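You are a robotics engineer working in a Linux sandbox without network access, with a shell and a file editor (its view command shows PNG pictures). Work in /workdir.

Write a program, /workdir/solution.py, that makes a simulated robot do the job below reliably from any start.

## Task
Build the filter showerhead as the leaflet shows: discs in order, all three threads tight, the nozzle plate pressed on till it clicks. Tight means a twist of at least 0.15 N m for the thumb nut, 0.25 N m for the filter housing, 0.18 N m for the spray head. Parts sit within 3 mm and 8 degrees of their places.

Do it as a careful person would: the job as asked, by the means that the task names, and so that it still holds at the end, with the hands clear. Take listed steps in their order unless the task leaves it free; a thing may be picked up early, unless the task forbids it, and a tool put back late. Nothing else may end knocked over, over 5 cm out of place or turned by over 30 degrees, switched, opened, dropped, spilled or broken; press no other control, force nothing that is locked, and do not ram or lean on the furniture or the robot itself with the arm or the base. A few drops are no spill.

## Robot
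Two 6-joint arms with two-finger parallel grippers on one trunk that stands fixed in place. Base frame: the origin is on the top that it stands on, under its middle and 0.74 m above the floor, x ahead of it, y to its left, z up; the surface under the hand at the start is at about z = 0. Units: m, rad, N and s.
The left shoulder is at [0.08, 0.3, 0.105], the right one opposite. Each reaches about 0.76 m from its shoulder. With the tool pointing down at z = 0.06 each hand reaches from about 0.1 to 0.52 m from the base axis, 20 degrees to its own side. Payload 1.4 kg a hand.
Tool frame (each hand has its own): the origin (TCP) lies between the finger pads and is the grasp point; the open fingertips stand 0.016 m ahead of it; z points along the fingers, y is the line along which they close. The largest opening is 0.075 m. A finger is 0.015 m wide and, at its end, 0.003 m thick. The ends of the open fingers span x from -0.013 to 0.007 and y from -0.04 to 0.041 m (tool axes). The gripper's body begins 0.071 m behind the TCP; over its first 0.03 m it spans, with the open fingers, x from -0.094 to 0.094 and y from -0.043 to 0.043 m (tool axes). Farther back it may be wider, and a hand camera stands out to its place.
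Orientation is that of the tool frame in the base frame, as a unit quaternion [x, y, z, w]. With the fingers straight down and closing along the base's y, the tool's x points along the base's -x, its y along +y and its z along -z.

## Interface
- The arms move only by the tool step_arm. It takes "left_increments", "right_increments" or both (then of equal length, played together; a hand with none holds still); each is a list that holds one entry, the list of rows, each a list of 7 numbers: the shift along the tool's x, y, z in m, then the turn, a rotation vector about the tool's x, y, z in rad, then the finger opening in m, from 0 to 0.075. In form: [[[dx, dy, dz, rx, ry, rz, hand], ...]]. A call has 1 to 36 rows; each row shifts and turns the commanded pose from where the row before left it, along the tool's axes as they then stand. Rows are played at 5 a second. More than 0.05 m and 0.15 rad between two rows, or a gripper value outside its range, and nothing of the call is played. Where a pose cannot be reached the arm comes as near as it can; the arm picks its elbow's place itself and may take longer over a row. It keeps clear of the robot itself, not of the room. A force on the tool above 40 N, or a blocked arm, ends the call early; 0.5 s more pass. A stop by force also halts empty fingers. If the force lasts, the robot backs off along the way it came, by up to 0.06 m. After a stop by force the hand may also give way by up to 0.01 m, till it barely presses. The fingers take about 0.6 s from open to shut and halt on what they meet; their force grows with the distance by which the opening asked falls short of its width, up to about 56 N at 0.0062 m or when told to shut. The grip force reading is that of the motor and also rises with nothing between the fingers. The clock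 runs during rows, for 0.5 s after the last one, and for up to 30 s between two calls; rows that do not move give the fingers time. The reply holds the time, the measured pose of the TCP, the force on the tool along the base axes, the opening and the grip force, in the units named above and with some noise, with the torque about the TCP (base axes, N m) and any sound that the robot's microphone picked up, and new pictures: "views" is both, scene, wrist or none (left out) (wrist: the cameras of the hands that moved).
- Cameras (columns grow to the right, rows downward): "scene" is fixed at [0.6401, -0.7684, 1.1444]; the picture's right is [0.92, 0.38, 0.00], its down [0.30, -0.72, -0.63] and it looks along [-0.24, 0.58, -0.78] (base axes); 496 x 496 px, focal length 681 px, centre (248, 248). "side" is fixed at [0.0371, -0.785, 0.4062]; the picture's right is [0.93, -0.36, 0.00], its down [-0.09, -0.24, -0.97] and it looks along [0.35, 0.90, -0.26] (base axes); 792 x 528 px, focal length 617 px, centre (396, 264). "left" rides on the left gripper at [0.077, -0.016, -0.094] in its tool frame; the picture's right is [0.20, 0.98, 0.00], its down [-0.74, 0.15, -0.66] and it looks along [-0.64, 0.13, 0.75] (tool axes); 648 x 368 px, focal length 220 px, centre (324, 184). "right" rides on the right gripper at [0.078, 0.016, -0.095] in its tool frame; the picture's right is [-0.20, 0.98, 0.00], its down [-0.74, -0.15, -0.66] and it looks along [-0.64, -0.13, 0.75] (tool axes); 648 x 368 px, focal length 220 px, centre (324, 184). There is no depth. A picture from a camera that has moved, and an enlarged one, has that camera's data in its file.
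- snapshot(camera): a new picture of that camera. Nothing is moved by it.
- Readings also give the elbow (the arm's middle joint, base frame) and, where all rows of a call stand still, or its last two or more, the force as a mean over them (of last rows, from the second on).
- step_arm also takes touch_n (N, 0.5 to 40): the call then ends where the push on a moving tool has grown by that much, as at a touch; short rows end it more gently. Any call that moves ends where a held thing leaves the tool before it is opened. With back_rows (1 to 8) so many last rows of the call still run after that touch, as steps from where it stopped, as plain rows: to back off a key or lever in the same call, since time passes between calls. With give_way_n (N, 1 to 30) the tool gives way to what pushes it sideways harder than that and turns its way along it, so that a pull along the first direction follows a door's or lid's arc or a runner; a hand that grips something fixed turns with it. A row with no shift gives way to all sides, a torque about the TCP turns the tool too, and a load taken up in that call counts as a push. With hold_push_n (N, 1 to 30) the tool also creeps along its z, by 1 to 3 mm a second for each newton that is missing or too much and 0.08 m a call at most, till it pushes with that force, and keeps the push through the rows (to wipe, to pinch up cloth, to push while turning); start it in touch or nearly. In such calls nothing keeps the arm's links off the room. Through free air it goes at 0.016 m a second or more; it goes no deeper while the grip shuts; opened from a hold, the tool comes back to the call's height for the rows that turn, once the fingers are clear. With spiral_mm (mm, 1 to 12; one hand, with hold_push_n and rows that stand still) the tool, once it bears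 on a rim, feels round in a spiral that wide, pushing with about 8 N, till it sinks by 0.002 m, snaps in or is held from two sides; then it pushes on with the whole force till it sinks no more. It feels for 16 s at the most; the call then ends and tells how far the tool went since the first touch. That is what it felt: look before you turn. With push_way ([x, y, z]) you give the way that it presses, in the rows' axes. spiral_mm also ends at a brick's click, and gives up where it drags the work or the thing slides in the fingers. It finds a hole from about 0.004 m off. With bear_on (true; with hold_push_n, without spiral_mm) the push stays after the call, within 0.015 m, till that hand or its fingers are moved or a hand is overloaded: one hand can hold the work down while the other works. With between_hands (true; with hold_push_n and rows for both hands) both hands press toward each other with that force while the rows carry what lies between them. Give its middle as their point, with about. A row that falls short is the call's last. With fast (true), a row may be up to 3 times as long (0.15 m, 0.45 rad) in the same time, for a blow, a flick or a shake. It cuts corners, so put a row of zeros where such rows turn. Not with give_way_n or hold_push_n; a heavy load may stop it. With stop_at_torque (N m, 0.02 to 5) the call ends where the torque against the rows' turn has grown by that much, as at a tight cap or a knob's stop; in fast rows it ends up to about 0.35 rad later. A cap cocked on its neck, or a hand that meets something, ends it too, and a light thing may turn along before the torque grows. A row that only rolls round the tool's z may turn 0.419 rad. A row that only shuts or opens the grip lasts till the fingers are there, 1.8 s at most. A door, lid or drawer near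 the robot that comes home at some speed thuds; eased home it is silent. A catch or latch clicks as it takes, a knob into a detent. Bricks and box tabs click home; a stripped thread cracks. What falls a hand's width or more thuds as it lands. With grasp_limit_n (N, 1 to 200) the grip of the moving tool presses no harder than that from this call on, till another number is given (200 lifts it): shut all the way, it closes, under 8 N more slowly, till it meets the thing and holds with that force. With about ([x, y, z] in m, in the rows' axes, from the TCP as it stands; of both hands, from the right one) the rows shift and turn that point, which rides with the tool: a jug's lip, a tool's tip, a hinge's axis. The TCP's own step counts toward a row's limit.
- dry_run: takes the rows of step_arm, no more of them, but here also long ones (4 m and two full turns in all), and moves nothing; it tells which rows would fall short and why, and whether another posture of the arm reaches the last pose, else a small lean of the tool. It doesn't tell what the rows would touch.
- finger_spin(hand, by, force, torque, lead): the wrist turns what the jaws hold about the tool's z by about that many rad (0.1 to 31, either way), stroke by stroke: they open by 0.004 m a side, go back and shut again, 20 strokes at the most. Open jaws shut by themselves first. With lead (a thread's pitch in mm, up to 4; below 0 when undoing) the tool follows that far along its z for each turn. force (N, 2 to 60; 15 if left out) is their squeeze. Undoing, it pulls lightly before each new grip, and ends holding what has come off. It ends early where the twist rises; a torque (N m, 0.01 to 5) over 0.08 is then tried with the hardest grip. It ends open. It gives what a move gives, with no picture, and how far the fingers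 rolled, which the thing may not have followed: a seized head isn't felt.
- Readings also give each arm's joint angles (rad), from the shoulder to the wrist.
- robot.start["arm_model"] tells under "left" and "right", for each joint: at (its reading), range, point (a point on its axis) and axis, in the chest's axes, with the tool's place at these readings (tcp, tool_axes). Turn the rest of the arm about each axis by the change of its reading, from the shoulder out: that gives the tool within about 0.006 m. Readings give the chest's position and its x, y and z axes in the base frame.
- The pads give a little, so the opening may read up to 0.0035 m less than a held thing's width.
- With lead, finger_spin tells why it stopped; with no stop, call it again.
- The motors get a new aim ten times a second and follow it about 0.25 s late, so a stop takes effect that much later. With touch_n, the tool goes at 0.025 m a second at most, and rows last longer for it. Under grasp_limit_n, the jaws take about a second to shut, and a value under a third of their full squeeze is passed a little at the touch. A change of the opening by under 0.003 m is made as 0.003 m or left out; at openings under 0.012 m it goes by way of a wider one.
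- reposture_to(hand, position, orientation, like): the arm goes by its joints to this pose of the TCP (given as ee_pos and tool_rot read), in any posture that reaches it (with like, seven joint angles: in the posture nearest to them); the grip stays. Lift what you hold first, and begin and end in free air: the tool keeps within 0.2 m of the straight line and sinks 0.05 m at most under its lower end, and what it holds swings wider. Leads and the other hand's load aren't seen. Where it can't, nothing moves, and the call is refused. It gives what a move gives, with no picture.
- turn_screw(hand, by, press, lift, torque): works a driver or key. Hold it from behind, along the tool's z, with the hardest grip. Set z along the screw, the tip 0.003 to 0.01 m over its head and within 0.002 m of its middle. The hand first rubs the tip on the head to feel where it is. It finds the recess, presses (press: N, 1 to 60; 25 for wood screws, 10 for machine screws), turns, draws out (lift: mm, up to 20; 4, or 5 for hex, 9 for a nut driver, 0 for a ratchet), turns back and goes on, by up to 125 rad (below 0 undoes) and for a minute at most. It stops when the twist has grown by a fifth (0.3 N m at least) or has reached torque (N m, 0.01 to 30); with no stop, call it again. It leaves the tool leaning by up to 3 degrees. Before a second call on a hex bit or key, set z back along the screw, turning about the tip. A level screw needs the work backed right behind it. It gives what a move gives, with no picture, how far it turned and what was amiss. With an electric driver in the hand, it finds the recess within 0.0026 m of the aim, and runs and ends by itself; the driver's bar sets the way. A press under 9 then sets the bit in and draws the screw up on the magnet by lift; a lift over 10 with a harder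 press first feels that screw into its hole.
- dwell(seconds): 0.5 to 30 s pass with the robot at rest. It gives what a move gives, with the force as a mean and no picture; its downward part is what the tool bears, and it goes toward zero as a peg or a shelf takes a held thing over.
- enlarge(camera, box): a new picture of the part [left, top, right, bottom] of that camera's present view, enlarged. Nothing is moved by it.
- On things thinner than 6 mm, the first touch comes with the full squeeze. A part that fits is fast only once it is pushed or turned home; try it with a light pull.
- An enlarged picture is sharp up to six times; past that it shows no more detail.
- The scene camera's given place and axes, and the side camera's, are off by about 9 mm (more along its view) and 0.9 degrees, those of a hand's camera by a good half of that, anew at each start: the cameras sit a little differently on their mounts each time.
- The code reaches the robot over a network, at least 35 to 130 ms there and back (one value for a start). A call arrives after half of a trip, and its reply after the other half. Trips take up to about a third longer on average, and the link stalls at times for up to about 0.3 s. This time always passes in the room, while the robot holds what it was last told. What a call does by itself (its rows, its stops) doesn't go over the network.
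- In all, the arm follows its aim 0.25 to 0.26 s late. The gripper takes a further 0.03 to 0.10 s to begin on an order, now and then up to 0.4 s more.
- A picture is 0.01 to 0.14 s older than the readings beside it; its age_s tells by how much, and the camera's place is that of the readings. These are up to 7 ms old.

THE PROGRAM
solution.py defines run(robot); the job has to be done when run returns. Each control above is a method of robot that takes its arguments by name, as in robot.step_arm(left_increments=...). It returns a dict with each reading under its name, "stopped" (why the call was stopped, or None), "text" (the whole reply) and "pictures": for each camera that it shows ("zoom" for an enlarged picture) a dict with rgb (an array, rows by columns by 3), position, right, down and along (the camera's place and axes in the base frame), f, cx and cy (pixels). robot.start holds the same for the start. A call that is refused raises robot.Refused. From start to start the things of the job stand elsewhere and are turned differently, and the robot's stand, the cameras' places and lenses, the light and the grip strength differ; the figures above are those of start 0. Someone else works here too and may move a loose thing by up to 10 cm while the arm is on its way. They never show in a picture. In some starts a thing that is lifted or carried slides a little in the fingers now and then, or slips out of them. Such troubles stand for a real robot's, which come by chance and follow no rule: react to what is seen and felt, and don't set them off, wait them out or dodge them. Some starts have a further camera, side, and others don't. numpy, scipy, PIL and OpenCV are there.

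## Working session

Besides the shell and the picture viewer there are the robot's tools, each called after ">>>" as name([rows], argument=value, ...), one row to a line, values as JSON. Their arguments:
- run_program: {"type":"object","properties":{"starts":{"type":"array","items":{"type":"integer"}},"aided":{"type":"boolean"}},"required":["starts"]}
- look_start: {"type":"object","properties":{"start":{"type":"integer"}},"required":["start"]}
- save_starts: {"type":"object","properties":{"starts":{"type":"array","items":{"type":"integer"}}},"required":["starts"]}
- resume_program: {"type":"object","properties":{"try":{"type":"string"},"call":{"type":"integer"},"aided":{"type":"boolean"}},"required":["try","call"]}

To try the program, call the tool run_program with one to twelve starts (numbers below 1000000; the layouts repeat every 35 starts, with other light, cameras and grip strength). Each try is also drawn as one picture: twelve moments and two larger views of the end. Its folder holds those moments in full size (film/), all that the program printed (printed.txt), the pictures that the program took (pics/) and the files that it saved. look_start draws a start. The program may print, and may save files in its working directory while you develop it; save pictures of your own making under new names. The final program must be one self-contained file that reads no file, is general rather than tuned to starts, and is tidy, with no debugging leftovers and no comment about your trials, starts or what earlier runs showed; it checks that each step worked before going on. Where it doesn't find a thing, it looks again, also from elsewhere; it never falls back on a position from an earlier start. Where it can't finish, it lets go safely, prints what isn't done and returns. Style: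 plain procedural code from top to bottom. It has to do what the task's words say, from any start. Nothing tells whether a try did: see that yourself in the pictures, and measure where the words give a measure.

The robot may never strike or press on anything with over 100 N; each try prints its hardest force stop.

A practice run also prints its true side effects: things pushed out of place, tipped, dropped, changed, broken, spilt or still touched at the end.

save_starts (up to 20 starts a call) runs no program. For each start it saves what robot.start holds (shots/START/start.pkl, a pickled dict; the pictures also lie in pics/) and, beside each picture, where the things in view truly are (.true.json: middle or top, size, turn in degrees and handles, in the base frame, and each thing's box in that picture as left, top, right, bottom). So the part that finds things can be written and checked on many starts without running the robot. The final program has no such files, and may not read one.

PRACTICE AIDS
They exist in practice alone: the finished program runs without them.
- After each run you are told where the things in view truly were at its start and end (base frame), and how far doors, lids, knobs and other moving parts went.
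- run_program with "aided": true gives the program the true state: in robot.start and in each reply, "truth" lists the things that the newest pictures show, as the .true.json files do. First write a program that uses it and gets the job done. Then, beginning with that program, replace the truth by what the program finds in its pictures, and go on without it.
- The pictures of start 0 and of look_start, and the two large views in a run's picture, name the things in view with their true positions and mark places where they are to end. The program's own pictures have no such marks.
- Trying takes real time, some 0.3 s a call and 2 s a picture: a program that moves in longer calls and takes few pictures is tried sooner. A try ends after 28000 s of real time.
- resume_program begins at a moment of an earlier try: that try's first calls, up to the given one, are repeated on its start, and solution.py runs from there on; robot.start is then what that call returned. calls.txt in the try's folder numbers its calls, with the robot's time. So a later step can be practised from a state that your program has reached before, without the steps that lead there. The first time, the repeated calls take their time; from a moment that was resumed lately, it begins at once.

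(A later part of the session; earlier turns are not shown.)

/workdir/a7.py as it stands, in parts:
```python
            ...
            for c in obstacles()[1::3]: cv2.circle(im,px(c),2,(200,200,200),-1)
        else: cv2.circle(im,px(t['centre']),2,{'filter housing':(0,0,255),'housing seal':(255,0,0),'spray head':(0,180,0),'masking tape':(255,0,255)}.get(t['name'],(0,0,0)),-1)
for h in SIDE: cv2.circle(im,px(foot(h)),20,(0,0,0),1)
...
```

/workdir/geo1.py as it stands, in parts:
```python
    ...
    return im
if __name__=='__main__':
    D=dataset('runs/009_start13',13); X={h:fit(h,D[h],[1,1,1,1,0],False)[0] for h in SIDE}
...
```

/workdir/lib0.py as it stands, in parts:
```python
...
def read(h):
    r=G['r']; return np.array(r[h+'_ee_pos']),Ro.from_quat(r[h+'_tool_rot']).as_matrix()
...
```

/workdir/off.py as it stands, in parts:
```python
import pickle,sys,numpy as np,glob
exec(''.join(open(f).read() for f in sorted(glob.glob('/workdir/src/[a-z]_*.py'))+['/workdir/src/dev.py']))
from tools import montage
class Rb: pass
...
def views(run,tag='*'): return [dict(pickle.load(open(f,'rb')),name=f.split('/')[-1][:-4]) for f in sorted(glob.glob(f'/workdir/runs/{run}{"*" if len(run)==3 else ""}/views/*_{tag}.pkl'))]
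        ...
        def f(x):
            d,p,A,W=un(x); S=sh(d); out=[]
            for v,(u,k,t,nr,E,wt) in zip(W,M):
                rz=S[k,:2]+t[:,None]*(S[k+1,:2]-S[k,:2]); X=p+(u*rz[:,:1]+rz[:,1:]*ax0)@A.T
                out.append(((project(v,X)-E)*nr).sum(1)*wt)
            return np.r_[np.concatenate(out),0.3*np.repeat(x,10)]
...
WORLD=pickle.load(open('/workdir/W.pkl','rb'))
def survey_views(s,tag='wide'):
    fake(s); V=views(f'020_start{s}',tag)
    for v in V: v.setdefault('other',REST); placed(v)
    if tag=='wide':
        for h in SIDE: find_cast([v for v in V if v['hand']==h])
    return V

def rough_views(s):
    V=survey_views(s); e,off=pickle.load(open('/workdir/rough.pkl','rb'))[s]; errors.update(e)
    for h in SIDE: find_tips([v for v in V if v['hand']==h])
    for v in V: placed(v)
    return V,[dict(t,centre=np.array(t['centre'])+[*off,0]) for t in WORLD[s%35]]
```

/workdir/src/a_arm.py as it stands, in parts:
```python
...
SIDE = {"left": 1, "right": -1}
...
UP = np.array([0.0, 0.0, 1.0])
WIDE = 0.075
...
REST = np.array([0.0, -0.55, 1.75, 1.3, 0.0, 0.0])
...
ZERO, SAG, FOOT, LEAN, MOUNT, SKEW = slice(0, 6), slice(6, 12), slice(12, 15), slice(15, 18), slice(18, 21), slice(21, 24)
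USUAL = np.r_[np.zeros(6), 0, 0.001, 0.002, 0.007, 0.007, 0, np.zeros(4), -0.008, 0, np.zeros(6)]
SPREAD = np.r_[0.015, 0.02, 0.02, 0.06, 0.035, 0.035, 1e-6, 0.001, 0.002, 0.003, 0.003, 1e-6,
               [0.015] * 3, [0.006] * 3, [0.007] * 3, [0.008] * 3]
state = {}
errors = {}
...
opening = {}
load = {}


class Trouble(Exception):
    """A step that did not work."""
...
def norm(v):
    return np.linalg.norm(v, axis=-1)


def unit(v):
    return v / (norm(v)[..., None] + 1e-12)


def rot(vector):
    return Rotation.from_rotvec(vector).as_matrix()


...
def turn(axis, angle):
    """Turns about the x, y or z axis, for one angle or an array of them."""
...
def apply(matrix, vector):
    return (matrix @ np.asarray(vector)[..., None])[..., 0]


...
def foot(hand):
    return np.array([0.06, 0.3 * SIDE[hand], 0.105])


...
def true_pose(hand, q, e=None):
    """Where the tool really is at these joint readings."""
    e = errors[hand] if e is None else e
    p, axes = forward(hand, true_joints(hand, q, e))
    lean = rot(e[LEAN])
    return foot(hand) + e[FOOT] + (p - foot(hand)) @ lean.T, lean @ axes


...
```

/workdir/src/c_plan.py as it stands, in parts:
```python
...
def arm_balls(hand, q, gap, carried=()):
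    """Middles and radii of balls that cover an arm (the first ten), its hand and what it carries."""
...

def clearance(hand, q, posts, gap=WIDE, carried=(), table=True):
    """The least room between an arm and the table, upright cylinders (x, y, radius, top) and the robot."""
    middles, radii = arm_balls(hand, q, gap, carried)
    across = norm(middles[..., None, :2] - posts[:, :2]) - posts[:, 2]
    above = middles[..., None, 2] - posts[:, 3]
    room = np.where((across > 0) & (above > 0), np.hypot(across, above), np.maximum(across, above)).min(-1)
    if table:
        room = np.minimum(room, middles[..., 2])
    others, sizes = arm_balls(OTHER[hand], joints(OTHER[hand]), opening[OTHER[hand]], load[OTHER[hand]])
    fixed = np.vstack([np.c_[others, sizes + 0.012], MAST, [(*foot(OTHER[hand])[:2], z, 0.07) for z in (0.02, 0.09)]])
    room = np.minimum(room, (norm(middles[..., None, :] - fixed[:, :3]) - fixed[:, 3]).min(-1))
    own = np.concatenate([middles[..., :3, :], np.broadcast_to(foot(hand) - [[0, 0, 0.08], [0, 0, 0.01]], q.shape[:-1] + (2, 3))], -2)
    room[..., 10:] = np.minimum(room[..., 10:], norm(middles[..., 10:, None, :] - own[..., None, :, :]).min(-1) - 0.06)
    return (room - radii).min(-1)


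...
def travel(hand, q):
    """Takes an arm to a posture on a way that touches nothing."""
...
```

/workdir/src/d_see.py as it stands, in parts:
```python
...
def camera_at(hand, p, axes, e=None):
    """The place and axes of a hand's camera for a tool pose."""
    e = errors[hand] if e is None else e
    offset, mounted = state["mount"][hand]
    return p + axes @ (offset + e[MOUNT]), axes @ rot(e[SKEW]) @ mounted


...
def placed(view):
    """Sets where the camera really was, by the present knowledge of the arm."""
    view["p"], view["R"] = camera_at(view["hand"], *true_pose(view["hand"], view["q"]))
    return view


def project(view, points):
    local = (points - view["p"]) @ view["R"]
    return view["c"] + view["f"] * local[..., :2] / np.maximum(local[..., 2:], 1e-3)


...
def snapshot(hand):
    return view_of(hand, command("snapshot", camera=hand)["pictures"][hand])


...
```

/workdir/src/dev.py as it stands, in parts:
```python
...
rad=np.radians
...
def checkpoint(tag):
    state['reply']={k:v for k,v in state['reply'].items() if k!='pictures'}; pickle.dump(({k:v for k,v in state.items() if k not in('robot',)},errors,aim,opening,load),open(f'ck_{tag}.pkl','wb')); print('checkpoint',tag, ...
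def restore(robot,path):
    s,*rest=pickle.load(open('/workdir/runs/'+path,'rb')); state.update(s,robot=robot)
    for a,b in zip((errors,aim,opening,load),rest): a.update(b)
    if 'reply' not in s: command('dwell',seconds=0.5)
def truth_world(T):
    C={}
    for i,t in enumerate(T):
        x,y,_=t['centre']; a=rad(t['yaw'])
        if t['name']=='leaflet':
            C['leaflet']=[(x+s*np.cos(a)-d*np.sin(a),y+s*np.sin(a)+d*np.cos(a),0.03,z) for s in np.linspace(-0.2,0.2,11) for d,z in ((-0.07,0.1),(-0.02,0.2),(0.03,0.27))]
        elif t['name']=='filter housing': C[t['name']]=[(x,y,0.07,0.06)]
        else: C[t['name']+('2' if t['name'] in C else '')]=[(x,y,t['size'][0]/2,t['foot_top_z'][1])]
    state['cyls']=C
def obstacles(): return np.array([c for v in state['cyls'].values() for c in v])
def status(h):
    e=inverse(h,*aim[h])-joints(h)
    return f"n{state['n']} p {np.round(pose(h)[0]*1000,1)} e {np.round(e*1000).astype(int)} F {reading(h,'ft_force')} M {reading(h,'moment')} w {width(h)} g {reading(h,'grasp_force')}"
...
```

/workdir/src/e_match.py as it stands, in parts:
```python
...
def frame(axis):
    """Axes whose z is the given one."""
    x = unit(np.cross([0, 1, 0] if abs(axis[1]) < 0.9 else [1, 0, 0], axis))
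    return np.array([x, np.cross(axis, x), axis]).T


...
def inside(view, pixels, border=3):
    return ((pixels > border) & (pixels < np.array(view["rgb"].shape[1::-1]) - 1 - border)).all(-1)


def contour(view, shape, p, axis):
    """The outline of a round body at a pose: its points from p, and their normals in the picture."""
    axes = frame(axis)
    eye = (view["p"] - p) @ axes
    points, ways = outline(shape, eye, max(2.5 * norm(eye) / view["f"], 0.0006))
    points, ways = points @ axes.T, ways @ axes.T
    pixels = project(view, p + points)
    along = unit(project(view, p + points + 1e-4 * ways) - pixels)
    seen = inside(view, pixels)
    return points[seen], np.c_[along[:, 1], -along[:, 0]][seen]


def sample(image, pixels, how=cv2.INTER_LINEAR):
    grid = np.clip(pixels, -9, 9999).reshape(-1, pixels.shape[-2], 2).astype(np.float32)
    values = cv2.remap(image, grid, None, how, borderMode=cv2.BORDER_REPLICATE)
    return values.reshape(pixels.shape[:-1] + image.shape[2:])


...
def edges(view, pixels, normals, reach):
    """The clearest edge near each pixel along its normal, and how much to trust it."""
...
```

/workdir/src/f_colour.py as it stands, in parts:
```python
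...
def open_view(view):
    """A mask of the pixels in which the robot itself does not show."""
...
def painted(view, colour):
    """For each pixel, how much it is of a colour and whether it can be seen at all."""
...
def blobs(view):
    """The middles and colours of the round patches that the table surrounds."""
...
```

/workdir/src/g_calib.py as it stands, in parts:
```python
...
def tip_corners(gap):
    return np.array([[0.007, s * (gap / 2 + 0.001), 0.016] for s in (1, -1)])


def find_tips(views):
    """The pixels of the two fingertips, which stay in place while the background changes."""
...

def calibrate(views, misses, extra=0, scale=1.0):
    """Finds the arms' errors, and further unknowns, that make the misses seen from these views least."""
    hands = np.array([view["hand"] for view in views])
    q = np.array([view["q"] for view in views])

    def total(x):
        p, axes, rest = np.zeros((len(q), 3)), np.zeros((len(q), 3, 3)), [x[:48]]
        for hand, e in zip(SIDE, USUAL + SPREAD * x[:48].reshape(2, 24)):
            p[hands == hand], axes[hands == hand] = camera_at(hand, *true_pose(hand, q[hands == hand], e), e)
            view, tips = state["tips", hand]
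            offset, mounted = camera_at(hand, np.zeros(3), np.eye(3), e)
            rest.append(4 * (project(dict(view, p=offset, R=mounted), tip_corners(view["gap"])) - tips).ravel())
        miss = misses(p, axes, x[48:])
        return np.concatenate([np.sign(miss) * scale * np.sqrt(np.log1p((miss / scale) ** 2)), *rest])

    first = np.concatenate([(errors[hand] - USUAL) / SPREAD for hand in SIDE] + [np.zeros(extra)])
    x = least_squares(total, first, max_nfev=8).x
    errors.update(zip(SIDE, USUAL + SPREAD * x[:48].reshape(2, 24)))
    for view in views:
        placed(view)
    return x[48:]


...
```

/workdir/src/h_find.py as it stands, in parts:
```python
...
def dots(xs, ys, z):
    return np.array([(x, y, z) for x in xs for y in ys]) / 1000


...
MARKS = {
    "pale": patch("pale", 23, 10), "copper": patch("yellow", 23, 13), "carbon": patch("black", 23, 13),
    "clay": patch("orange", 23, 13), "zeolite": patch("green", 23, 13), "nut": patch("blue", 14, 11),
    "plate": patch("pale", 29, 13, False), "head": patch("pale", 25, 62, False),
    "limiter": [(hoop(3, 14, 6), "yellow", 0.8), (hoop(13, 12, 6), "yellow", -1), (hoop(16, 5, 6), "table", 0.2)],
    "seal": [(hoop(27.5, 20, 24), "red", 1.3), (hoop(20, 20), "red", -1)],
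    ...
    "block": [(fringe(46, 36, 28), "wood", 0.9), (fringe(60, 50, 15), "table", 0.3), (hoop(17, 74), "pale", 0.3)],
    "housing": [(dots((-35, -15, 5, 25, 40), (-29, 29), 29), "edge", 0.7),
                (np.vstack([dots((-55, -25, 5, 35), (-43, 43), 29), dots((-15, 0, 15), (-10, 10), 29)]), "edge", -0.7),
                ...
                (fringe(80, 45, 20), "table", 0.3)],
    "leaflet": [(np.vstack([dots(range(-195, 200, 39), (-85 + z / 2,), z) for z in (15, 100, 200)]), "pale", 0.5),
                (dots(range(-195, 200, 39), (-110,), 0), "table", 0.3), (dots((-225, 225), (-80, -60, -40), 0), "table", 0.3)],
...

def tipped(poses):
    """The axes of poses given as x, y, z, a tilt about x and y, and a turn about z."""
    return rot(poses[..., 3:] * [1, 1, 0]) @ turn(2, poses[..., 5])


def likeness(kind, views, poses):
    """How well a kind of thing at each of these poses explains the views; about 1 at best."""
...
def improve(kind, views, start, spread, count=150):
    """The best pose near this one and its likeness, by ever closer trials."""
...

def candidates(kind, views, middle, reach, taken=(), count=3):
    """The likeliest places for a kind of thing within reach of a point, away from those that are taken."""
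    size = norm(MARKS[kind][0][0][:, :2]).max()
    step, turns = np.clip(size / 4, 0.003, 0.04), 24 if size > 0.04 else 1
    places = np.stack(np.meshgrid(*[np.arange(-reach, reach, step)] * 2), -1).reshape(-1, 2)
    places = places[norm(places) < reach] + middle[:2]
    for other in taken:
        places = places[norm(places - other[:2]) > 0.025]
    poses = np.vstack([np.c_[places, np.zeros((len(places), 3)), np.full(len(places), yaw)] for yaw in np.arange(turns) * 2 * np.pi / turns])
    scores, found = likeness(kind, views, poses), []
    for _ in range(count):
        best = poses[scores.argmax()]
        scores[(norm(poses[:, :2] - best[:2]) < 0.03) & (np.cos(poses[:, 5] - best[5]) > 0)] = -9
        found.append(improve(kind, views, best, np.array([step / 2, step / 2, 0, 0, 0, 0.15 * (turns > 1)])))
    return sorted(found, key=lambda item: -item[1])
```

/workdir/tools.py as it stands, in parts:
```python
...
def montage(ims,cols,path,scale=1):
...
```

```bash
cd /workdir && python3 - <<'E'
s=open('src/g_calib.py').read()
a=s.index('def calibrate(')
s=s[:a]+'''def softened(miss, scale):
    """Misses whose squares grow only slowly beyond a scale."""
    return np.sign(miss) * scale * np.sqrt(np.log1p((miss / scale) ** 2))


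def cameras(views):
    return np.array([view["p"] for view in views]), np.array([view["R"] for view in views])


def calibrate(views, misses, more=()):
    """Finds the arms' errors, and more unknowns, that make the misses seen from these views least."""
    hands = np.array([view["hand"] for view in views])
    q = np.array([view["q"] for view in views])

    def total(x):
        p, axes, rest = np.zeros((len(q), 3)), np.zeros((len(q), 3, 3)), [x[:48]]
        for hand, e in zip(SIDE, USUAL + SPREAD * x[:48].reshape(2, 24)):
            p[hands == hand], axes[hands == hand] = camera_at(hand, *true_pose(hand, q[hands == hand], e), e)
            view, tips = state["tips", hand]
            offset, mounted = camera_at(hand, np.zeros(3), np.eye(3), e)
            rest.append(6 * (project(dict(view, p=offset, R=mounted), tip_corners(view["gap"])) - tips).ravel())
        return np.concatenate([misses(x[48:], p, axes), *rest])

    x = least_squares(total, np.concatenate([(errors[hand] - USUAL) / SPREAD for hand in SIDE] + [more]), max_nfev=6).x
    errors.update(zip(SIDE, USUAL + SPREAD * x[:48].reshape(2, 24)))
    for view in views:
        placed(view)
    return x[48:]


def calibrate_roughly(views):
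    """Makes the views agree on where the coloured patches lie, whatever they are."""
    calibrate(views, lambda *_: [])
    spots = [(i, np.r_[(pixel - view["c"]) / view["f"], 1], colour) for i, view in enumerate(views) for pixel, colour in blobs(view)]
    if len(spots) < 10:
        raise Trouble("too little is seen on the table")
    index, ways, colours = (np.array(column) for column in zip(*spots))
    a, b = np.nonzero((index[:, None] < index) & (norm((colours[:, None] - colours) * [0.4, 1, 1]) < 0.25))

    def apart(p, axes):
        way = apply(axes[index], ways)
        ground = p[index] + way * (0.01 - p[index, 2:]) / np.minimum(way[:, 2:], -0.1)
        return (ground[a] - ground[b])[:, :2]

    for reach in (0.1, 0.04, 0.015):
        near = norm(apart(*cameras(views))) < reach
        a, b = a[near], b[near]
        calibrate(views, lambda _, p, axes: softened(apart(p, axes).ravel(), reach / 5) / 0.003)


# ---------------------------------------------------------------- measuring where things are

def refine(things, views, reaches=(3, 2, 1), arms=False):
    """Shifts and tilts things, each by about its play, till their outlines lie on the edges in the views.

    The reaches, in mm, say how far off an edge may be in each round. With arms, the arms' errors are learnt too."""
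    first = np.array([[thing["p"], thing["axis"]] for thing in things])
    play = np.array([thing["play"] for thing in things])
    frames = np.array([frame(axis) for axis in first[:, 1]])
    x = np.zeros(5 * len(things))

    def moves(x):
        x = x.reshape(-1, 5)
        return x[:, :3] * play[:, [0, 0, 1]], rot(apply(frames[:, :, :2], x[:, 3:] * play[:, 2:]))

    for reach in reaches:
        turns, found = moves(x)[1], []
        for k, thing in enumerate(things):
            for i, view in enumerate(views):
                points, normals = contour(view, thing["shape"], thing["p"], thing["axis"])
                if len(points) > 5:
                    pixels = max(1.5, reach / 1000 * view["f"] / norm(view["p"] - thing["p"]))
                    edge, trust = edges(view, project(view, thing["p"] + points), normals, pixels)
                    weight = np.sqrt(trust * 10000 / view["f"] / (len(points) + 30))
                    found.append(np.c_[np.tile([k, i, view["f"], max(0.5, pixels / 4)], (len(points), 1)), points @ turns[k], normals, edge - view["c"], weight, trust])
        if not found:
            return np.zeros(len(things))
        found = np.vstack(found)
        (k, i), (f, scale), (weight, trust) = found[:, :2].T.astype(int), found[:, 2:4].T, found[:, 11:].T

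        def off_edge(x, p, axes):
            shifts, turns = moves(x)
            local = np.einsum("ni,nij->nj", (first[:, 0] + shifts)[k] + np.einsum("nij,nj->ni", turns[k], found[:, 4:7]) - p[i], axes[i])
            return ((f[:, None] * local[:, :2] / local[:, 2:] - found[:, 9:11]) * found[:, 7:9]).sum(1)

        def misses(x, p, axes):
            return np.r_[3 * weight * softened(off_edge(x, p, axes), scale), x]

        x = calibrate(views, misses, x) if arms else least_squares(misses, x, args=cameras(views), max_nfev=8).x
        for thing, (p, axis), shift, turned in zip(things, first, *moves(x)):
            thing.update(p=p + shift, axis=turned @ axis)
    on_edge = trust * np.exp(-(off_edge(x, *cameras(views)) / (1.5 * scale)) ** 2)
    return np.bincount(k, on_edge, len(things)) / (np.bincount(k, minlength=len(things)) + 10)
'''
open('src/g_calib.py','w').write(s)
s=open('src/e_match.py').read()
s=s.replace('''    seen = inside(view, pixels)
''','''    seen = inside(view, pixels) & (sample(open_view(view).astype(np.uint8), pixels) > 0) if len(points) else []
''')
s=s.replace('''    eye = (view["p"] - p) @ axes
''','''    eye = (view["p"] - p) @ axes
    if not inside(view, project(view, p), -view["f"] * 0.07 / norm(eye)):
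        return np.zeros((0, 3)), np.zeros((0, 2))
''')
open('src/e_match.py','w').write(s)
E
cat > src/i_parts.py <<'E'


# ---------------------------------------------------------------- the parts

def profile(*rows):
    """Radius and height (mm) along the side of a round body, and whether a rim shows there."""
    return np.array(rows, float) * [0.001, 0.001, 1]


def drum(radius, height):
    return profile((0, 0, 0), (radius, 0, 1), (radius, height, 1), (0, height, 0))


def band(inner, outer, height):
    return profile((inner, 0, 1), (outer, 0, 1), (outer, height, 1), (inner, height, 1), (inner, 0, 0))


SHAPES = {
    "disc": drum(22.8, 13), "mesh": drum(22.8, 8), "nut": drum(14, 13), "plate": drum(29, 13),
    "seal": band(25.5, 29.5, 5), "washer": band(7, 10.5, 5),
    "limiter": profile((0, 0, 0), (5, 0, 0), (6.5, 1.5, 1), (6.5, 18, 1), (4.5, 20, 1), (0, 20, 0)),
    "head": profile((0, 0, 0), (16, 0, 1), (16, 18, 0), (29, 48, 0), (29, 54, 1), (25, 54, 0), (25, 62, 1), (0, 62, 0)),
    "housing": profile((0, 0, 0), (29, 0, 1), (29, 17, 1), (29, 113, 1), (29, 116, 1), (10, 116, 0), (10, 131, 1), (0, 131, 0)),
    "stand": profile((0, 52, 0), (31, 52, 1), (31, 60, 1), (24.3, 60, 0), (24.3, 73, 0), (23, 74, 1), (5, 74, 0), (5, 154, 0),
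                     (5, 166, 0), (4, 168, 1), (0, 168, 0)),
}
E
cat > t.py <<'E'
from off import *
import time
out={}
for s in map(int,sys.argv[1:]):
    V,T=rough_views(s); t0=time.time(); th=[]; mid=np.array([0.35,0.05])
    for k in ('copper','clay','zeolite','carbon','nut'):
        p,sc=candidates(k,V,mid,0.62,count=1)[0]; th.append(dict(name=k,shape=SHAPES['nut' if k=='nut' else 'disc'],p=p[:3],axis=UP,play=(0.01,0,0)))
    for p,sc in candidates('pale',V,mid,0.62,count=3): th.append(dict(name='pale',shape=drum(22.8,9.5),p=p[:3],axis=UP,play=(0.01,0.002,0)))
    p,sc=candidates('block',V,mid,0.4,count=1)[0]; th.append(dict(name='stand',shape=SHAPES['stand'],p=p[:3],axis=UP,play=(0.01,0,0)))
    t1=time.time(); sup=refine(th[:-1],V,(4,3),arms=True); refine(th[-1:],V,(6,4,3)); sup=refine(th,V,(2,1.5,1),arms=True)
    G=np.array([t['p'][:2] for t in th[:-1]]); TT=np.array([t['centre'][:2] for t in T]); d=G[:,None]-TT; d=d[np.arange(len(G)),norm(d).argmin(1)]; ok=norm(d)<0.02
    A=np.zeros((len(G),2,3)); A[:,0,0]=A[:,1,1]=1; A[:,0,2]=-G[:,1]; A[:,1,2]=G[:,0]; x=np.linalg.lstsq(A[ok].reshape(-1,3),d[ok].ravel(),rcond=None)[0]
    print(s,'res',(norm(d-A@x)*1000).round(1),'rot',x[2].round(3),'sup',sup.round(2),'z',[round(t['p'][2]*1000,1) for t in th[5:8]],round(t1-t0),round(time.time()-t1),flush=True)
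    pickle.dump((dict(errors),th),open(f'fine{s}.pkl','wb'))
E
export OMP_NUM_THREADS=1; (python3 t.py 0 3 6 8 12 13 >a.txt & python3 t.py 16 20 24 29 30 33 >b.txt; wait); cat a.txt b.txt
```

```text
0 res [0.7 1.2 0.6 1.2 0.6 2.  3.2 1.6] rot -0.002 sup [0.78 0.78 0.78 0.71 0.7  0.68 0.7  0.66 0.65] z [np.float64(-1.1), np.float64(-1.7), np.float64(3.7)] 15 3
3 res [1.9 0.3 2.4 0.9 1.5 0.1 1.2 1.9] rot -0.006 sup [0.7  0.74 0.71 0.64 0.62 0.7  0.63 0.65 0.66] z [np.float64(-0.8), np.float64(-1.5), np.float64(5.4)] 15 3
6 res [1.4 1.5 0.5 0.6 1.7 1.5 1.  1.5] rot 0.003 sup [0.74 0.76 0.75 0.65 0.64 0.72 0.72 0.64 0.65] z [np.float64(-1.0), np.float64(-0.6), np.float64(4.5)] 15 3
8 res [1.  0.3 1.1 1.8 1.5 1.7 0.5 1.2] rot 0.007 sup [0.71 0.74 0.71 0.7  0.52 0.61 0.71 0.69 0.65] z [np.float64(3.8), np.float64(-1.3), np.float64(-1.4)] 15 3
12 res [2.3 1.2 0.8 1.6 2.3 0.3 1.8 0.3] rot 0.008 sup [0.75 0.79 0.75 0.8  0.73 0.73 0.71 0.66 0.7 ] z [np.float64(-1.6), np.float64(-1.6), np.float64(3.1)] 14 3
13 res [1.2 1.7 0.7 0.5 1.8 1.9 1.3 0.4] rot -0.0 sup [0.75 0.72 0.74 0.76 0.74 0.69 0.71 0.67 0.7 ] z [np.float64(-1.1), np.float64(-1.9), np.float64(3.4)] 15 3
16 res [1.1 0.7 2.2 1.2 1.2 0.5 0.6 1.7] rot 0.004 sup [0.55 0.65 0.7  0.5  0.54 0.62 0.61 0.48 0.59] z [np.float64(-1.7), np.float64(-0.1), np.float64(4.2)] 15 3
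20 res [1.2 2.6 0.5 1.5 1.8 2.9 1.3 2.2] rot 0.007 sup [0.77 0.72 0.77 0.72 0.71 0.69 0.69 0.56 0.71] z [np.float64(-2.3), np.float64(-2.0), np.float64(3.5)] 15 3
24 res [0.6 1.4 0.4 5.  0.3 2.  1.4 0.9] rot -0.014 sup [0.72 0.67 0.67 0.37 0.7  0.67 0.59 0.57 0.61] z [np.float64(-1.9), np.float64(-2.3), np.float64(1.6)] 15 2
29 res [1.7 2.2 2.6 2.5 1.8 1.3 1.1 0.3] rot 0.012 sup [0.68 0.69 0.64 0.66 0.64 0.69 0.67 0.57 0.56] z [np.float64(-1.3), np.float64(-1.7), np.float64(2.8)] 15 3
30 res [0.9 1.7 1.2 1.1 2.2 1.  0.5 0.6] rot -0.01 sup [0.7  0.74 0.71 0.67 0.64 0.64 0.67 0.64 0.58] z [np.float64(-0.9), np.float64(-1.0), np.float64(4.1)] 15 3
33 res [1.6 1.4 0.8 0.8 1.5 1.7 2.2 0.6] rot 0.005 sup [0.64 0.71 0.63 0.66 0.64 0.63 0.66 0.61 0.54] z [np.float64(-1.9), np.float64(-2.1), np.float64(6.4)] 15 3
```

```bash
cd /workdir && python3 - <<'E'
s=open('src/h_find.py').read()
a=s.index('    "leaflet": [('); b=s.index('def tipped')
s=s[:a]+'''    "leaflet": [(np.vstack([dots(range(-195, 200, 39), (-95 + z / 2,), z) for z in (20, 100, 200)]), "pale", 0.3),
                (np.vstack([dots(range(-175, 180, 25), (-95 + z / 2,), z) for z in (45, 110, 175)]), "edge", 0.6),
                (dots(range(-195, 200, 39), (-115,), 0), "table", 0.3), (dots((-225, 225), (-95, -80, -65), 0), "table", 0.3)],
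}


'''+s[b:]
open('src/h_find.py','w').write(s)
s=open('off.py').read()
s+='''
def fine_views(s):
    V,T=rough_views(s); e,th=pickle.load(open(f'/workdir/fine{s}.pkl','rb')); errors.update(e)
    for v in V: placed(v)
    G=np.array([t['p'][:2] for t in th[:-1]]); TT=np.array([t['centre'][:2] for t in T]); d=G[:,None]-TT; off=np.median(d[np.arange(len(G)),norm(d).argmin(1)],0)
    return V,[dict(t,centre=t['centre']+[*off,0]) for t in T],th
'''
open('off.py','w').write(s)
E
cat > t.py <<'E'
from off import *
import time
for s in map(int,sys.argv[1:]):
    V,T,th=fine_views(s); t0=time.time(); mid=np.array([0.35,0.05]); line=str(s)
    tr=lambda n:[t for t in T if t['name']==n][0]
    C=candidates('leaflet',V,mid,0.85); t=tr('leaflet'); line+=' leaf '+' '.join(f"{sc:.2f}{((p[:3]-t['centre'])@turn(2,p[5])*1000)[:2].round().astype(int)}" for p,sc in C[:2])
    t=tr('filter housing'); line+=' hous'
    for p,sc in candidates('housing',V,mid,0.58,count=5):
        ax=turn(2,p[5])[:,0]; h=dict(shape=SHAPES['housing'],p=p[:3]+[0,0,0.029]-0.0655*ax,axis=ax,play=(0.01,0.002,0.05)); sup=refine([h],V,(6,4,2,1.5))[0]
        line+=f" {sc:.2f}/{sup:.2f}({norm((h['p']+0.0655*h['axis']-t['centre'])[:2])*1000:.0f},{(np.degrees(np.arctan2(*h['axis'][1::-1]))-t['yaw']+27+180)%360-180:.0f})"
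    t=tr('nozzle plate'); line+=' plate'
    for p,sc in candidates('plate',V,mid,0.62,count=2):
        h=dict(shape=SHAPES['plate'],p=p[:3],axis=UP,play=(0.01,0,0)); sup=refine([h],V,(3,2,1))[0]; line+=f" {sc:.2f}/{sup:.2f}({norm((h['p']-t['centre'])[:2])*1000:.0f})"
    print(line,round(time.time()-t0),flush=True)
E
export OMP_NUM_THREADS=1; (python3 t.py 0 3 6 8 12 13 >a.txt & python3 t.py 16 20 24 29 30 33 >b.txt; wait); cat a.txt b.txt
```

```text
0 leaf 1.15[  0 -21] 1.15[  0 -22] hous 0.77/0.11(712,-159) 0.77/0.10(709,-157) 0.75/0.12(702,-134) 0.73/0.57(5,-4) 0.71/0.26(602,-26) plate 0.81/0.61(4) 0.72/0.27(387) 13
16 leaf 1.06[  1 -15] 0.98[-289  520] hous 0.68/0.09(458,68) 0.68/0.19(323,69) 0.64/0.13(95,48) 0.64/0.18(266,56) 0.63/0.13(121,20) plate 0.76/0.31(619) 0.74/0.36(2) 13
20 leaf 1.14[ -3 -21] 1.14[ -4 -22] hous 0.74/0.09(887,-73) 0.72/0.12(887,-58) 0.68/0.17(463,93) 0.67/0.11(887,-50) 0.67/0.21(945,5) plate 0.77/0.63(4) 0.72/0.35(539) 13
24 leaf 1.12[  9 -18] 1.12[  9 -18] hous 0.75/0.35(2,-2) 0.69/0.20(516,-175) 0.65/0.19(607,-148) 0.64/0.23(536,-149) 0.63/0.24(224,121) plate 0.82/0.39(7) 0.76/0.35(420) 13
29 leaf 1.15[ -2 -13] 1.15[  7 -14] hous 0.74/0.28(13,-53) 0.70/0.16(207,-6) 0.70/0.07(691,-58) 0.69/0.10(670,-39) 0.64/0.11(163,58) plate 0.84/0.40(10) 0.79/0.38(556) 13
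30 leaf 1.13[  9 -18] 1.13[  9 -18] hous 0.93/0.42(6,-4) 0.82/0.35(4,174) 0.73/0.14(799,4) 0.69/0.16(352,-42) 0.64/0.17(401,63) plate 0.89/0.33(8) 0.71/0.24(448) 12
33 leaf 1.14[  5 -17] 1.14[  5 -18] hous 0.75/0.25(519,144) 0.72/0.12(569,113) 0.70/0.23(737,22) 0.69/0.41(3,4) 0.67/0.22(557,73) plate 0.89/0.42(6) 0.74/0.35(556) 12Traceback (most recent call last):
  File "/workdir/t.py", line 6, in <module>
    C=candidates('leaflet',V,mid,0.85); t=tr('leaflet'); line+=' leaf '+' '.join(f"{sc:.2f}{((p[:3]-t['centre'])@turn(2,p[5])*1000)[:2].round().astype(int)}" for p,sc in C[:2])
                                          ~~^^^^^^^^^^^
  File "/workdir/t.py", line 5, in <lambda>
    tr=lambda n:[t for t in T if t['name']==n][0]
                ~~~~~~~~~~~~~~~~~~~~~~~~~~~~~~^^^
IndexError: list index out of range
```

```bash
cd /workdir && cat > t.py <<'E'
from off import *
ims=[]
for s in (0,16,20,29,33):
    V,T,th=fine_views(s); t=[t for t in T if t['name']=='filter housing'][0]; R=turn(2,rad(t['yaw']-27))
    x,y=np.meshgrid(np.arange(-.11,.11,.001),np.arange(-.07,.07,.001)); P=lambda z:np.stack([x,y,0*x+z],-1)@R.T+t['centre']*[1,1,0]
    W=sorted(V,key=lambda v:-sample(painted(v,'table'),project(v,P(0.03)))[...,1].mean()*unit(v['p']-t['centre'])[2]); print(s,t['centre'].round(2),[round(float(sample(painted(v,'table'),project(v,P(0.03)))[...,1].mean()),1) for v in W[:8]])
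    ims+=[sample(v['rgb'],project(v,P(0.029))) for v in W[:4]]
    for col,z in (('table',0.05),('edge',0.029),('edge',0.05)):
        a=sum(sample(painted(v,col),project(v,P(z))) for v in V); ims.append((np.clip(a[...,0]/(a[...,1]+0.1),0,1)*255).astype(np.uint8))
montage(ims,7,'m.png')
E
python3 t.py
```

```text
0 [ 0.6  -0.17  0.03] [1.0, 1.0, 1.0, 1.0, 0.7, 0.8, 1.0, 0.6]
16 [ 0.34 -0.09  0.03] [1.0, 1.0, 0.9, 1.0, 1.0, 0.9, 0.9, 0.9]
20 [ 0.53 -0.36  0.03] [1.0, 1.0, 1.0, 0.5, 0.8, 0.4, 1.0, 0.3]
29 [ 0.23 -0.03  0.03] [1.0, 1.0, 1.0, 0.6, 0.7, 0.4, 0.4, 0.3]
33 [ 0.54 -0.11  0.03] [1.0, 1.0, 1.0, 0.9, 0.9, 0.9, 0.6, 0.8]
```

View /workdir/m.png

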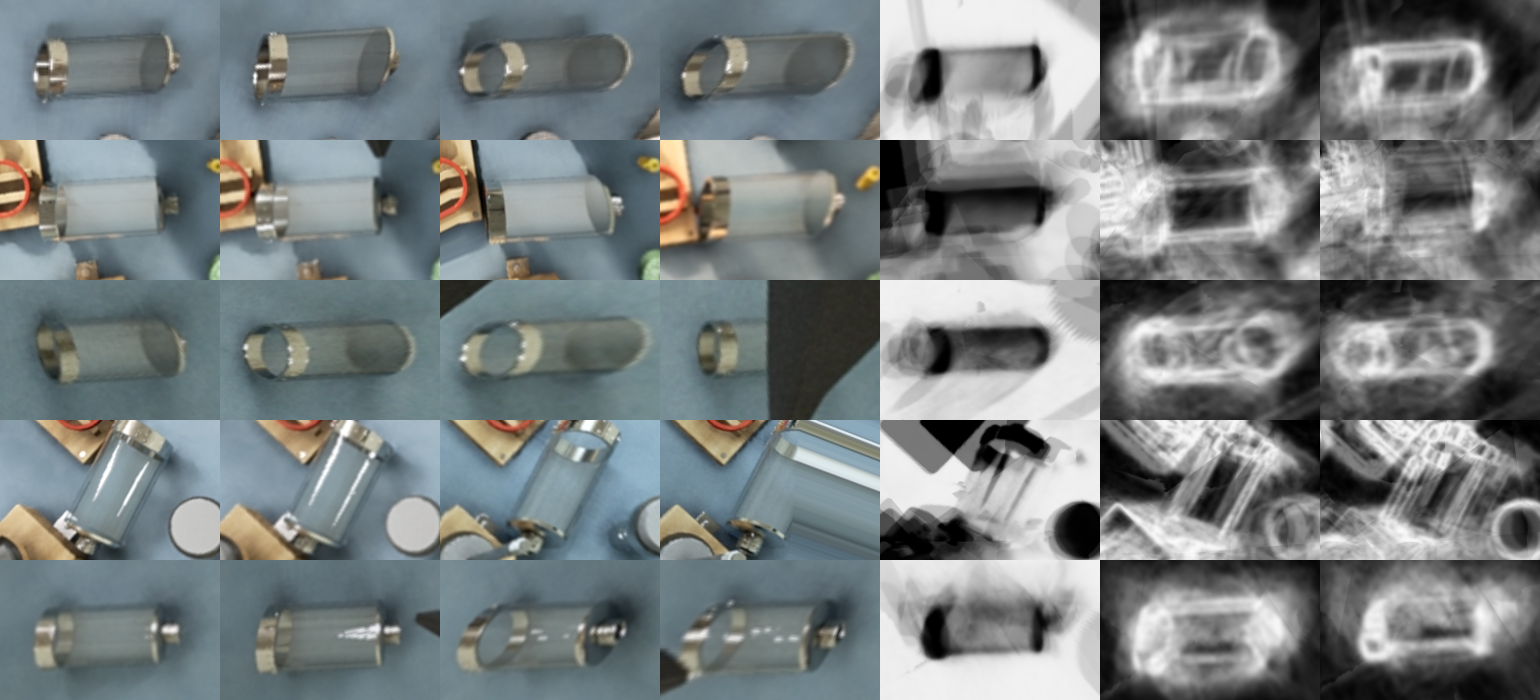

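```bash
cd /workdir && python3 - <<'E'
s=open('src/c_plan.py').read()
s=s.replace('''def clearance(hand, q, posts, gap=WIDE, carried=(), table=True):
    """The least room between an arm and the table, upright cylinders (x, y, radius, top) and the robot."""
    middles, radii = arm_balls(hand, q, gap, carried)
    across = norm(middles[..., None, :2] - posts[:, :2]) - posts[:, 2]
''','''def post(p, radius, top, half=(0, 0), yaw=0.0):
    """An obstacle: a rectangle on the table, widened by a radius, up to a height."""
    return p[0], p[1], radius, top, *half, np.cos(yaw), np.sin(yaw)


def beside(points, posts):
    """How far points lie beside each post, seen from above."""
    x, y = points[..., None, 0] - posts[:, 0], points[..., None, 1] - posts[:, 1]
    along, across = abs(x * posts[:, 6] + y * posts[:, 7]) - posts[:, 4], abs(y * posts[:, 6] - x * posts[:, 7]) - posts[:, 5]
    return np.hypot(np.maximum(along, 0), np.maximum(across, 0)) + np.minimum(np.maximum(along, across), 0) - posts[:, 2]


def obstacles(*ignored):
    plates = [post(foot(hand) + errors[hand][FOOT], 0, 0.022, (0.038, 0.102)) for hand in SIDE]
    return np.array(plates + [row for name, thing in things.items() if name not in ignored for row in thing["posts"]])


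def clearance(hand, q, posts, gap=WIDE, carried=(), table=True):
    """The least room between an arm and the table, the posts and the robot."""
    middles, radii = arm_balls(hand, q, gap, carried)
    across = beside(middles, posts)
''')
open('src/c_plan.py','w').write(s)
s=open('src/a_arm.py').read()
s=s.replace("load = {}\n","load = {}\nthings = {}\n").replace("np.zeros(4), -0.008, 0","0, 0, 0.008, 0, -0.008, 0")
open('src/a_arm.py','w').write(s)
s=open('src/h_find.py').read()
a=s.index('    "housing": [('); b=s.index('    "leaflet": [(')
s=s[:a]+'''    "housing": [(dots((-35, -15, 5, 25, 40), (-29, 29), 29), "edge", 0.5),
                (np.vstack([dots((-65, -48, 50), (-20, 20), 50), dots((-65, -48, 50), (0,), 58)]), "edge", 0.4),
                (np.vstack([dots((-61, -53, 49), (-14, 0, 14), 55), dots((58,), (0,), 36)]), "table", -0.7),
                (np.vstack([dots((-50, -20, 10, 40), (-43, 43), 29), dots((-15, 0, 15), (-10, 10), 40)]), "edge", -0.5),
                (np.vstack([dots((-50, -20, 10, 40), (-45, 45), 29), dots((63,), (-24, 24), 29)]), "table", 0.7)],
'''+s[b:]
a=s.index('def candidates')
s=s[:a]+'''def candidates(kind, views, middle, reach, posts, count):
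    """The likeliest poses for a kind of thing within reach of a point, clear of the posts."""
    size = norm(MARKS[kind][0][0][:, :2]).max()
    step, turns = np.clip(size / 4, 0.003, 0.04), 24 if size > 0.04 else 1
    places = np.stack(np.meshgrid(*[np.arange(-reach, reach, step)] * 2), -1).reshape(-1, 2)
    places = places[norm(places) < reach] + middle[:2]
    places = places[beside(places, posts).min(1) > min(size / 2, 0.015)]
    poses = np.vstack([np.c_[places, np.zeros((len(places), 3)), np.full(len(places), yaw)] for yaw in np.arange(turns) * 2 * np.pi / turns])
    scores, found = likeness(kind, views, poses), []
    for _ in range(min(count, len(poses))):
        best = poses[scores.argmax()]
        scores[(norm(poses[:, :2] - best[:2]) < 0.03) & (np.cos(poses[:, 5] - best[5]) > 0.7)] = -9
        found.append(improve(kind, views, best, np.array([step / 2, step / 2, 0, 0, 0, 0.15 * (turns > 1)])))
    return found
'''
open('src/h_find.py','w').write(s)
s=open('src/i_parts.py').read()
a=s.index('SHAPES = ')
s=s[:a]+'''DISC, MESH = drum(22.8, 13), drum(22.8, 8)

# The marks by which each thing is found, and its shape.
KINDS = {
    "leaflet": ("leaflet", None),
    "stand": ("block", profile((0, 52, 0), (31, 52, 1), (31, 60, 1), (24.3, 60, 0), (24.3, 73, 0), (23, 74, 1), (5, 74, 0),
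                               (5, 154, 0), (5, 166, 0), (4, 168, 1), (0, 168, 0))),
    "board": ("board", None),
    "copper disc": ("copper", DISC), "clay disc": ("clay", DISC), "zeolite disc": ("zeolite", DISC),
    "carbon disc": ("carbon", DISC), "thumb nut": ("nut", drum(14, 13)),
    "first mesh": ("pale", MESH), "second mesh": ("pale", MESH), "calcium disc": ("pale", DISC),
    "spray head": ("head", profile((0, 0, 0), (16, 0, 1), (16, 18, 0), (29, 48, 0), (29, 54, 1), (25, 54, 0), (25, 62, 1), (0, 62, 0))),
    "nozzle plate": ("plate", drum(29, 13)),
    "flow limiter": ("limiter", profile((0, 0, 0), (5, 0, 0), (6.5, 1.5, 1), (6.5, 18, 1), (4.5, 20, 1), (0, 20, 0))),
    "housing": ("housing", profile((0, 0, 0), (29, 0, 1), (29, 17, 1), (29, 113, 1), (29, 116, 1), (10, 116, 0), (10, 131, 1), (0, 131, 0))),
    "seal": ("seal", band(25.5, 29.5, 5)), "washer": ("washer", band(7, 10.5, 5)),
}


def thing_at(name, pose):
    """A thing lying at a pose of its marks; its play says how far it may be from there sideways, in height and in tilt."""
    axes = tipped(pose)
    thing = {"name": name, "shape": KINDS[name][1], "p": pose[:3], "axis": axes[:, 2], "yaw": pose[5], "play": (0.01, 0.001, 0)}
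    if name == "housing":
        thing.update(p=pose[:3] + axes @ [-0.0655, 0, 0.029], axis=axes[:, 0], play=(0.01, 0.002, 0.05))
    elif name in ("seal", "washer"):
        thing.update(p=pose[:3] + 0.0175 * axes[:, 2], play=(0.005, 0.003, 0.2))
    return thing


def middle_of(thing):
    return thing["p"] + (0 if thing["shape"] is None else thing["axis"] * thing["shape"][:, 1].max() / 2)


def note(thing):
    """Enters a thing, with the room that it takes, among those that are known."""
    name, p, yaw = thing["name"], thing["p"], thing["yaw"]
    if name == "leaflet":
        posts = [post(p + turn(2, yaw) @ [0, y, 0], 0, top, (0.215, 0.1 - top / 3), yaw) for y, top in ((0.012, 0.04), (0.02, 0.1), (0.03, 0.16), (0.04, 0.22), (0.05, 0.28))]
    elif name == "board":
        posts = [post(p, 0, 0.008, (0.07, 0.04), yaw), post(p + turn(2, yaw) @ [-0.024, 0, 0], 0, 0.017, (0.015, 0.034), yaw),
                 post(p + turn(2, yaw) @ [0.046, 0, 0], 0, 0.017, (0.006, 0.006), yaw)]
    elif name == "stand":
        posts = [post(p, 0, 0.031, (0.051, 0.041), yaw), post(p, 0, 0.006, (0.071, 0.012), yaw), post(p, 0.031, 0.075), post(p, 0.005, 0.168)]
    elif name == "housing":
        yaw = np.arctan2(thing["axis"][1], thing["axis"][0])
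        posts = [post(middle_of(thing), 0, top, (0.066, half), yaw) for half, top in ((0.029, 0.044), (0.02, 0.058))]
    else:
        radius, height = thing["shape"][:, :2].max(0)
        posts = [post(middle_of(thing), radius, p[2] + height + radius * norm(thing["axis"][:2]))]
    things[name] = dict(thing, posts=posts)


def spot(name, views, middle=np.array([0.35, 0.05]), reach=0.62):
    """The thing where it fits these views best, and how sure that is; 1 is a clear sight."""
    kind, shape = KINDS[name]
    posts = obstacles(*things) if kind in ("seal", "washer") else obstacles(name)
    best = None, 0
    for pose, like in candidates(kind, views, middle, reach, posts, 12 if kind == "housing" else 3):
        if kind in ("seal", "washer"):
            pose, like = improve(kind, views, pose, np.array([0.004, 0.004, 0.002, 0.3, 0.3, 0]), 400)
        thing = thing_at(name, pose)
        sure = like if shape is None else 0.6 * like + refine([thing], views, (5, 3, 2, 1))[0]
        if sure > best[1]:
            best = thing, sure
    return best


# ---------------------------------------------------------------- looking over the table

SURVEY = np.array([[-0.3, -0.3, 1.7, 1.3, 0.3, -1.1], [0, -0.3, 1.8, 1.2, 0.5, -1.7], [0.2, -0.2, 1.4, 1.4, 0.6, -1.9],
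                   [1, -0.1, 1.7, 1.4, 1, -1.2], [1.1, -0.5, 1.9, 1.3, 0.4, -1.8], [0.4, -0.5, 1.8, 1.3, 0.2, -1.2],
                   [-0.2, -0.45, 1.8, 1.35, 0, 0], [-0.6, -0.4, 1.8, 1.3, -0.4, 1.4]])


def sweep(hand):
    """Pictures of the table from high postures."""
    views = []
    for q in SURVEY:
        travel(hand, q * [SIDE[hand], 1, 1, 1, SIDE[hand], SIDE[hand]])
        views.append(snapshot(hand))
    travel(hand, REST)
    return views


def identify(views):
    """Calibrates the arms on the views and finds everything in them."""
    calibrate_roughly(views)
    for name in KINDS:
        if name == "spray head":
            discs = [thing for thing in things.values() if thing["shape"] is not None]
            refine(discs, views, (3, 2, 1), arms=True)
            pale = sorted(discs[-3:], key=lambda thing: thing["p"][2] + thing["shape"][-1, 1])
            for thing, called in zip(pale, ("first mesh", "second mesh", "calcium disc")):
                thing.update(name=called, shape=KINDS[called][1], p=thing["p"] * [1, 1, 0])
            for thing in discs:
                note(thing)
        near = (things["board"]["p"], 0.08) if name in ("seal", "washer") else (np.array([0.35, 0.05]), 0.85 if name == "leaflet" else 0.62)
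        thing, sure = spot(name, views, *near)
        thing["sure"] = sure
        note(thing)
'''
open('src/i_parts.py','w').write(s)
s=open('src/dev.py').read()
a=s.index('def truth_world'); b=s.index('def status')
s=s[:a]+s[b:]
s=s.replace("errors,aim,opening,load),open","errors,aim,opening,load,things),open").replace("zip((errors,aim,opening,load),rest)","zip((errors,aim,opening,load,things),rest)")
open('src/dev.py','w').write(s)
E
cat > tf.py <<'E'
from off import *
import time
TN={'first mesh':'mesh','second mesh':'mesh','housing':'filter housing','seal':'housing seal','washer':'rubber','copper disc':'copper','clay disc':'clay','zeolite disc':'zeo','carbon disc':'carb','calcium disc':'calc'}
def report(s,T):
    D={}
    for n,t in things.items():
        P=[np.array(x['centre']) for x in T if x['name'].startswith(TN.get(n,n))]
        if P: D[n]=min((middle_of(t)-x for x in P),key=lambda d:norm(d[:2]))
    off=np.median(list(D.values()),0)*[1,1,0]
    return f'{s} '+' '.join(f"{n[:4]}:{t.get('sure',0)*100:.0f}"+(f"({norm((D[n]-off)[:2])*1000:.0f})" if n in D else f"[{np.degrees(t['yaw'])%180:.0f}]")+(f"t{np.degrees(np.arccos(t['axis'][2])):.0f}" if n in('seal','washer') else '') for n,t in things.items())
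if __name__=='__main__':
  for s in map(int,sys.argv[1:]):
    things.clear(); V=survey_views(s); t0=time.time()
    for h in SIDE: find_tips([v for v in V if v['hand']==h])
    identify(V); print(report(s,WORLD[s%35]),round(time.time()-t0),flush=True)
    pickle.dump((dict(errors),dict(things)),open(f'id{s}.pkl','wb'))
E
export OMP_NUM_THREADS=1; (python3 tf.py 0 3 6 8 12 13 >a.txt & python3 tf.py 16 20 24 29 30 33 >b.txt; wait); cat a.txt b.txt
```

```text
0 leaf:116(16) stan:66[89] boar:22[84] copp:111(2) clay:98(2) zeol:115(2) carb:100(3) thum:99(1) firs:106(3) seco:117(2) calc:103(3) spra:110(1) nozz:111(2) flow:95(3) hous:115(5) seal:89(3)t18 wash:88(3)t8 42
3 leaf:113[52] stan:111[156] boar:83[45] copp:87(4) clay:102(2) zeol:110(2) carb:92(2) thum:87(5) firs:104(4) seco:111(2) calc:105(1) spra:111(1) nozz:102(3) flow:73(5) hous:98(8) seal:103(2)t2 wash:81(3)t2 41
6 leaf:111(10) stan:108[45] boar:76[44] copp:109(3) clay:92(1) zeol:107(2) carb:99(2) thum:91(3) firs:119(3) seco:120(2) calc:106(2) spra:101(3) nozz:114(1) flow:81(10) hous:106(4) seal:103(2)t1 wash:85(3)t39 41
8 leaf:112(20) stan:114[46] boar:68[45] copp:103(1) clay:101(2) zeol:105(1) carb:103(2) thum:77(5) firs:116(3) seco:118(2) calc:113(3) spra:103(3) nozz:112(2) flow:79(2) hous:96(2) seal:115(2)t2 wash:105(3)t36 40
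12 leaf:118(17) stan:109[92] boar:73[90] copp:114(3) clay:108(3) zeol:110(0) carb:112(3) thum:99(3) firs:119(2) seco:120(1) calc:99(1) spra:112(2) nozz:109(4) flow:97(3) hous:116(6) seal:106(3)t0 wash:101(4)t29 40
13 leaf:111(18) stan:109[180] boar:56[90] copp:110(2) clay:110(1) zeol:112(1) carb:105(1) thum:102(3) firs:121(1) seco:123(2) calc:108(0) spra:77(2) nozz:103(3) flow:105(3) hous:99(7) seal:111(3)t19 wash:101(3)t7 41
16 leaf:107(13) stan:105[45] boar:72[45] copp:83(0) clay:93(2) zeol:96(2) carb:87(2) thum:72(3) firs:86(2) seco:106(0) calc:63(2) spra:98(2) nozz:90(1) flow:88(1) hous:102(1) seal:97(1)t1 wash:83(1)t5 42
20 leaf:115(18) stan:76[101] boar:78[90] copp:114(4) clay:98(2) zeol:116(4) carb:92(0) thum:107(4) firs:119(3) seco:117(3) calc:99(5) spra:83(2) nozz:113(3) flow:89(2) hous:107(2) seal:101(2)t1 wash:77(2)t31 41
24 leaf:113(14) stan:100[91] boar:82[90] copp:100(1) clay:83(3) zeol:98(0) carb:68(3) thum:101(1) firs:105(3) seco:118(2) calc:93(2) spra:110(2) nozz:100(2) flow:81(5) hous:100(2) seal:127(2)t0 wash:106(3)t37 41
29 leaf:116(13) stan:101[48] boar:81[45] copp:104(4) clay:91(3) zeol:114(2) carb:92(3) thum:92(4) firs:120(3) seco:114(4) calc:92(3) spra:116(5) nozz:91(7) flow:88(4) hous:110(4) seal:126(3)t0 wash:101(4)t41 40
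30 leaf:113(14) stan:113[46] boar:85[44] copp:103(2) clay:96(4) zeol:105(5) carb:95(2) thum:106(2) firs:107(3) seco:109(2) calc:99(2) spra:105(1) nozz:95(2) flow:97(7) hous:114(4) seal:113(3)t5 wash:98(2)t23 40
33 leaf:115(14) stan:99[94] boar:75[90] copp:96(3) clay:86(3) zeol:97(6) carb:100(1) thum:98(2) firs:118(2) seco:113(1) calc:99(1) spra:101(3) nozz:100(5) flow:108(2) hous:110(4) seal:110(0)t1 wash:86[0]t32 40
```

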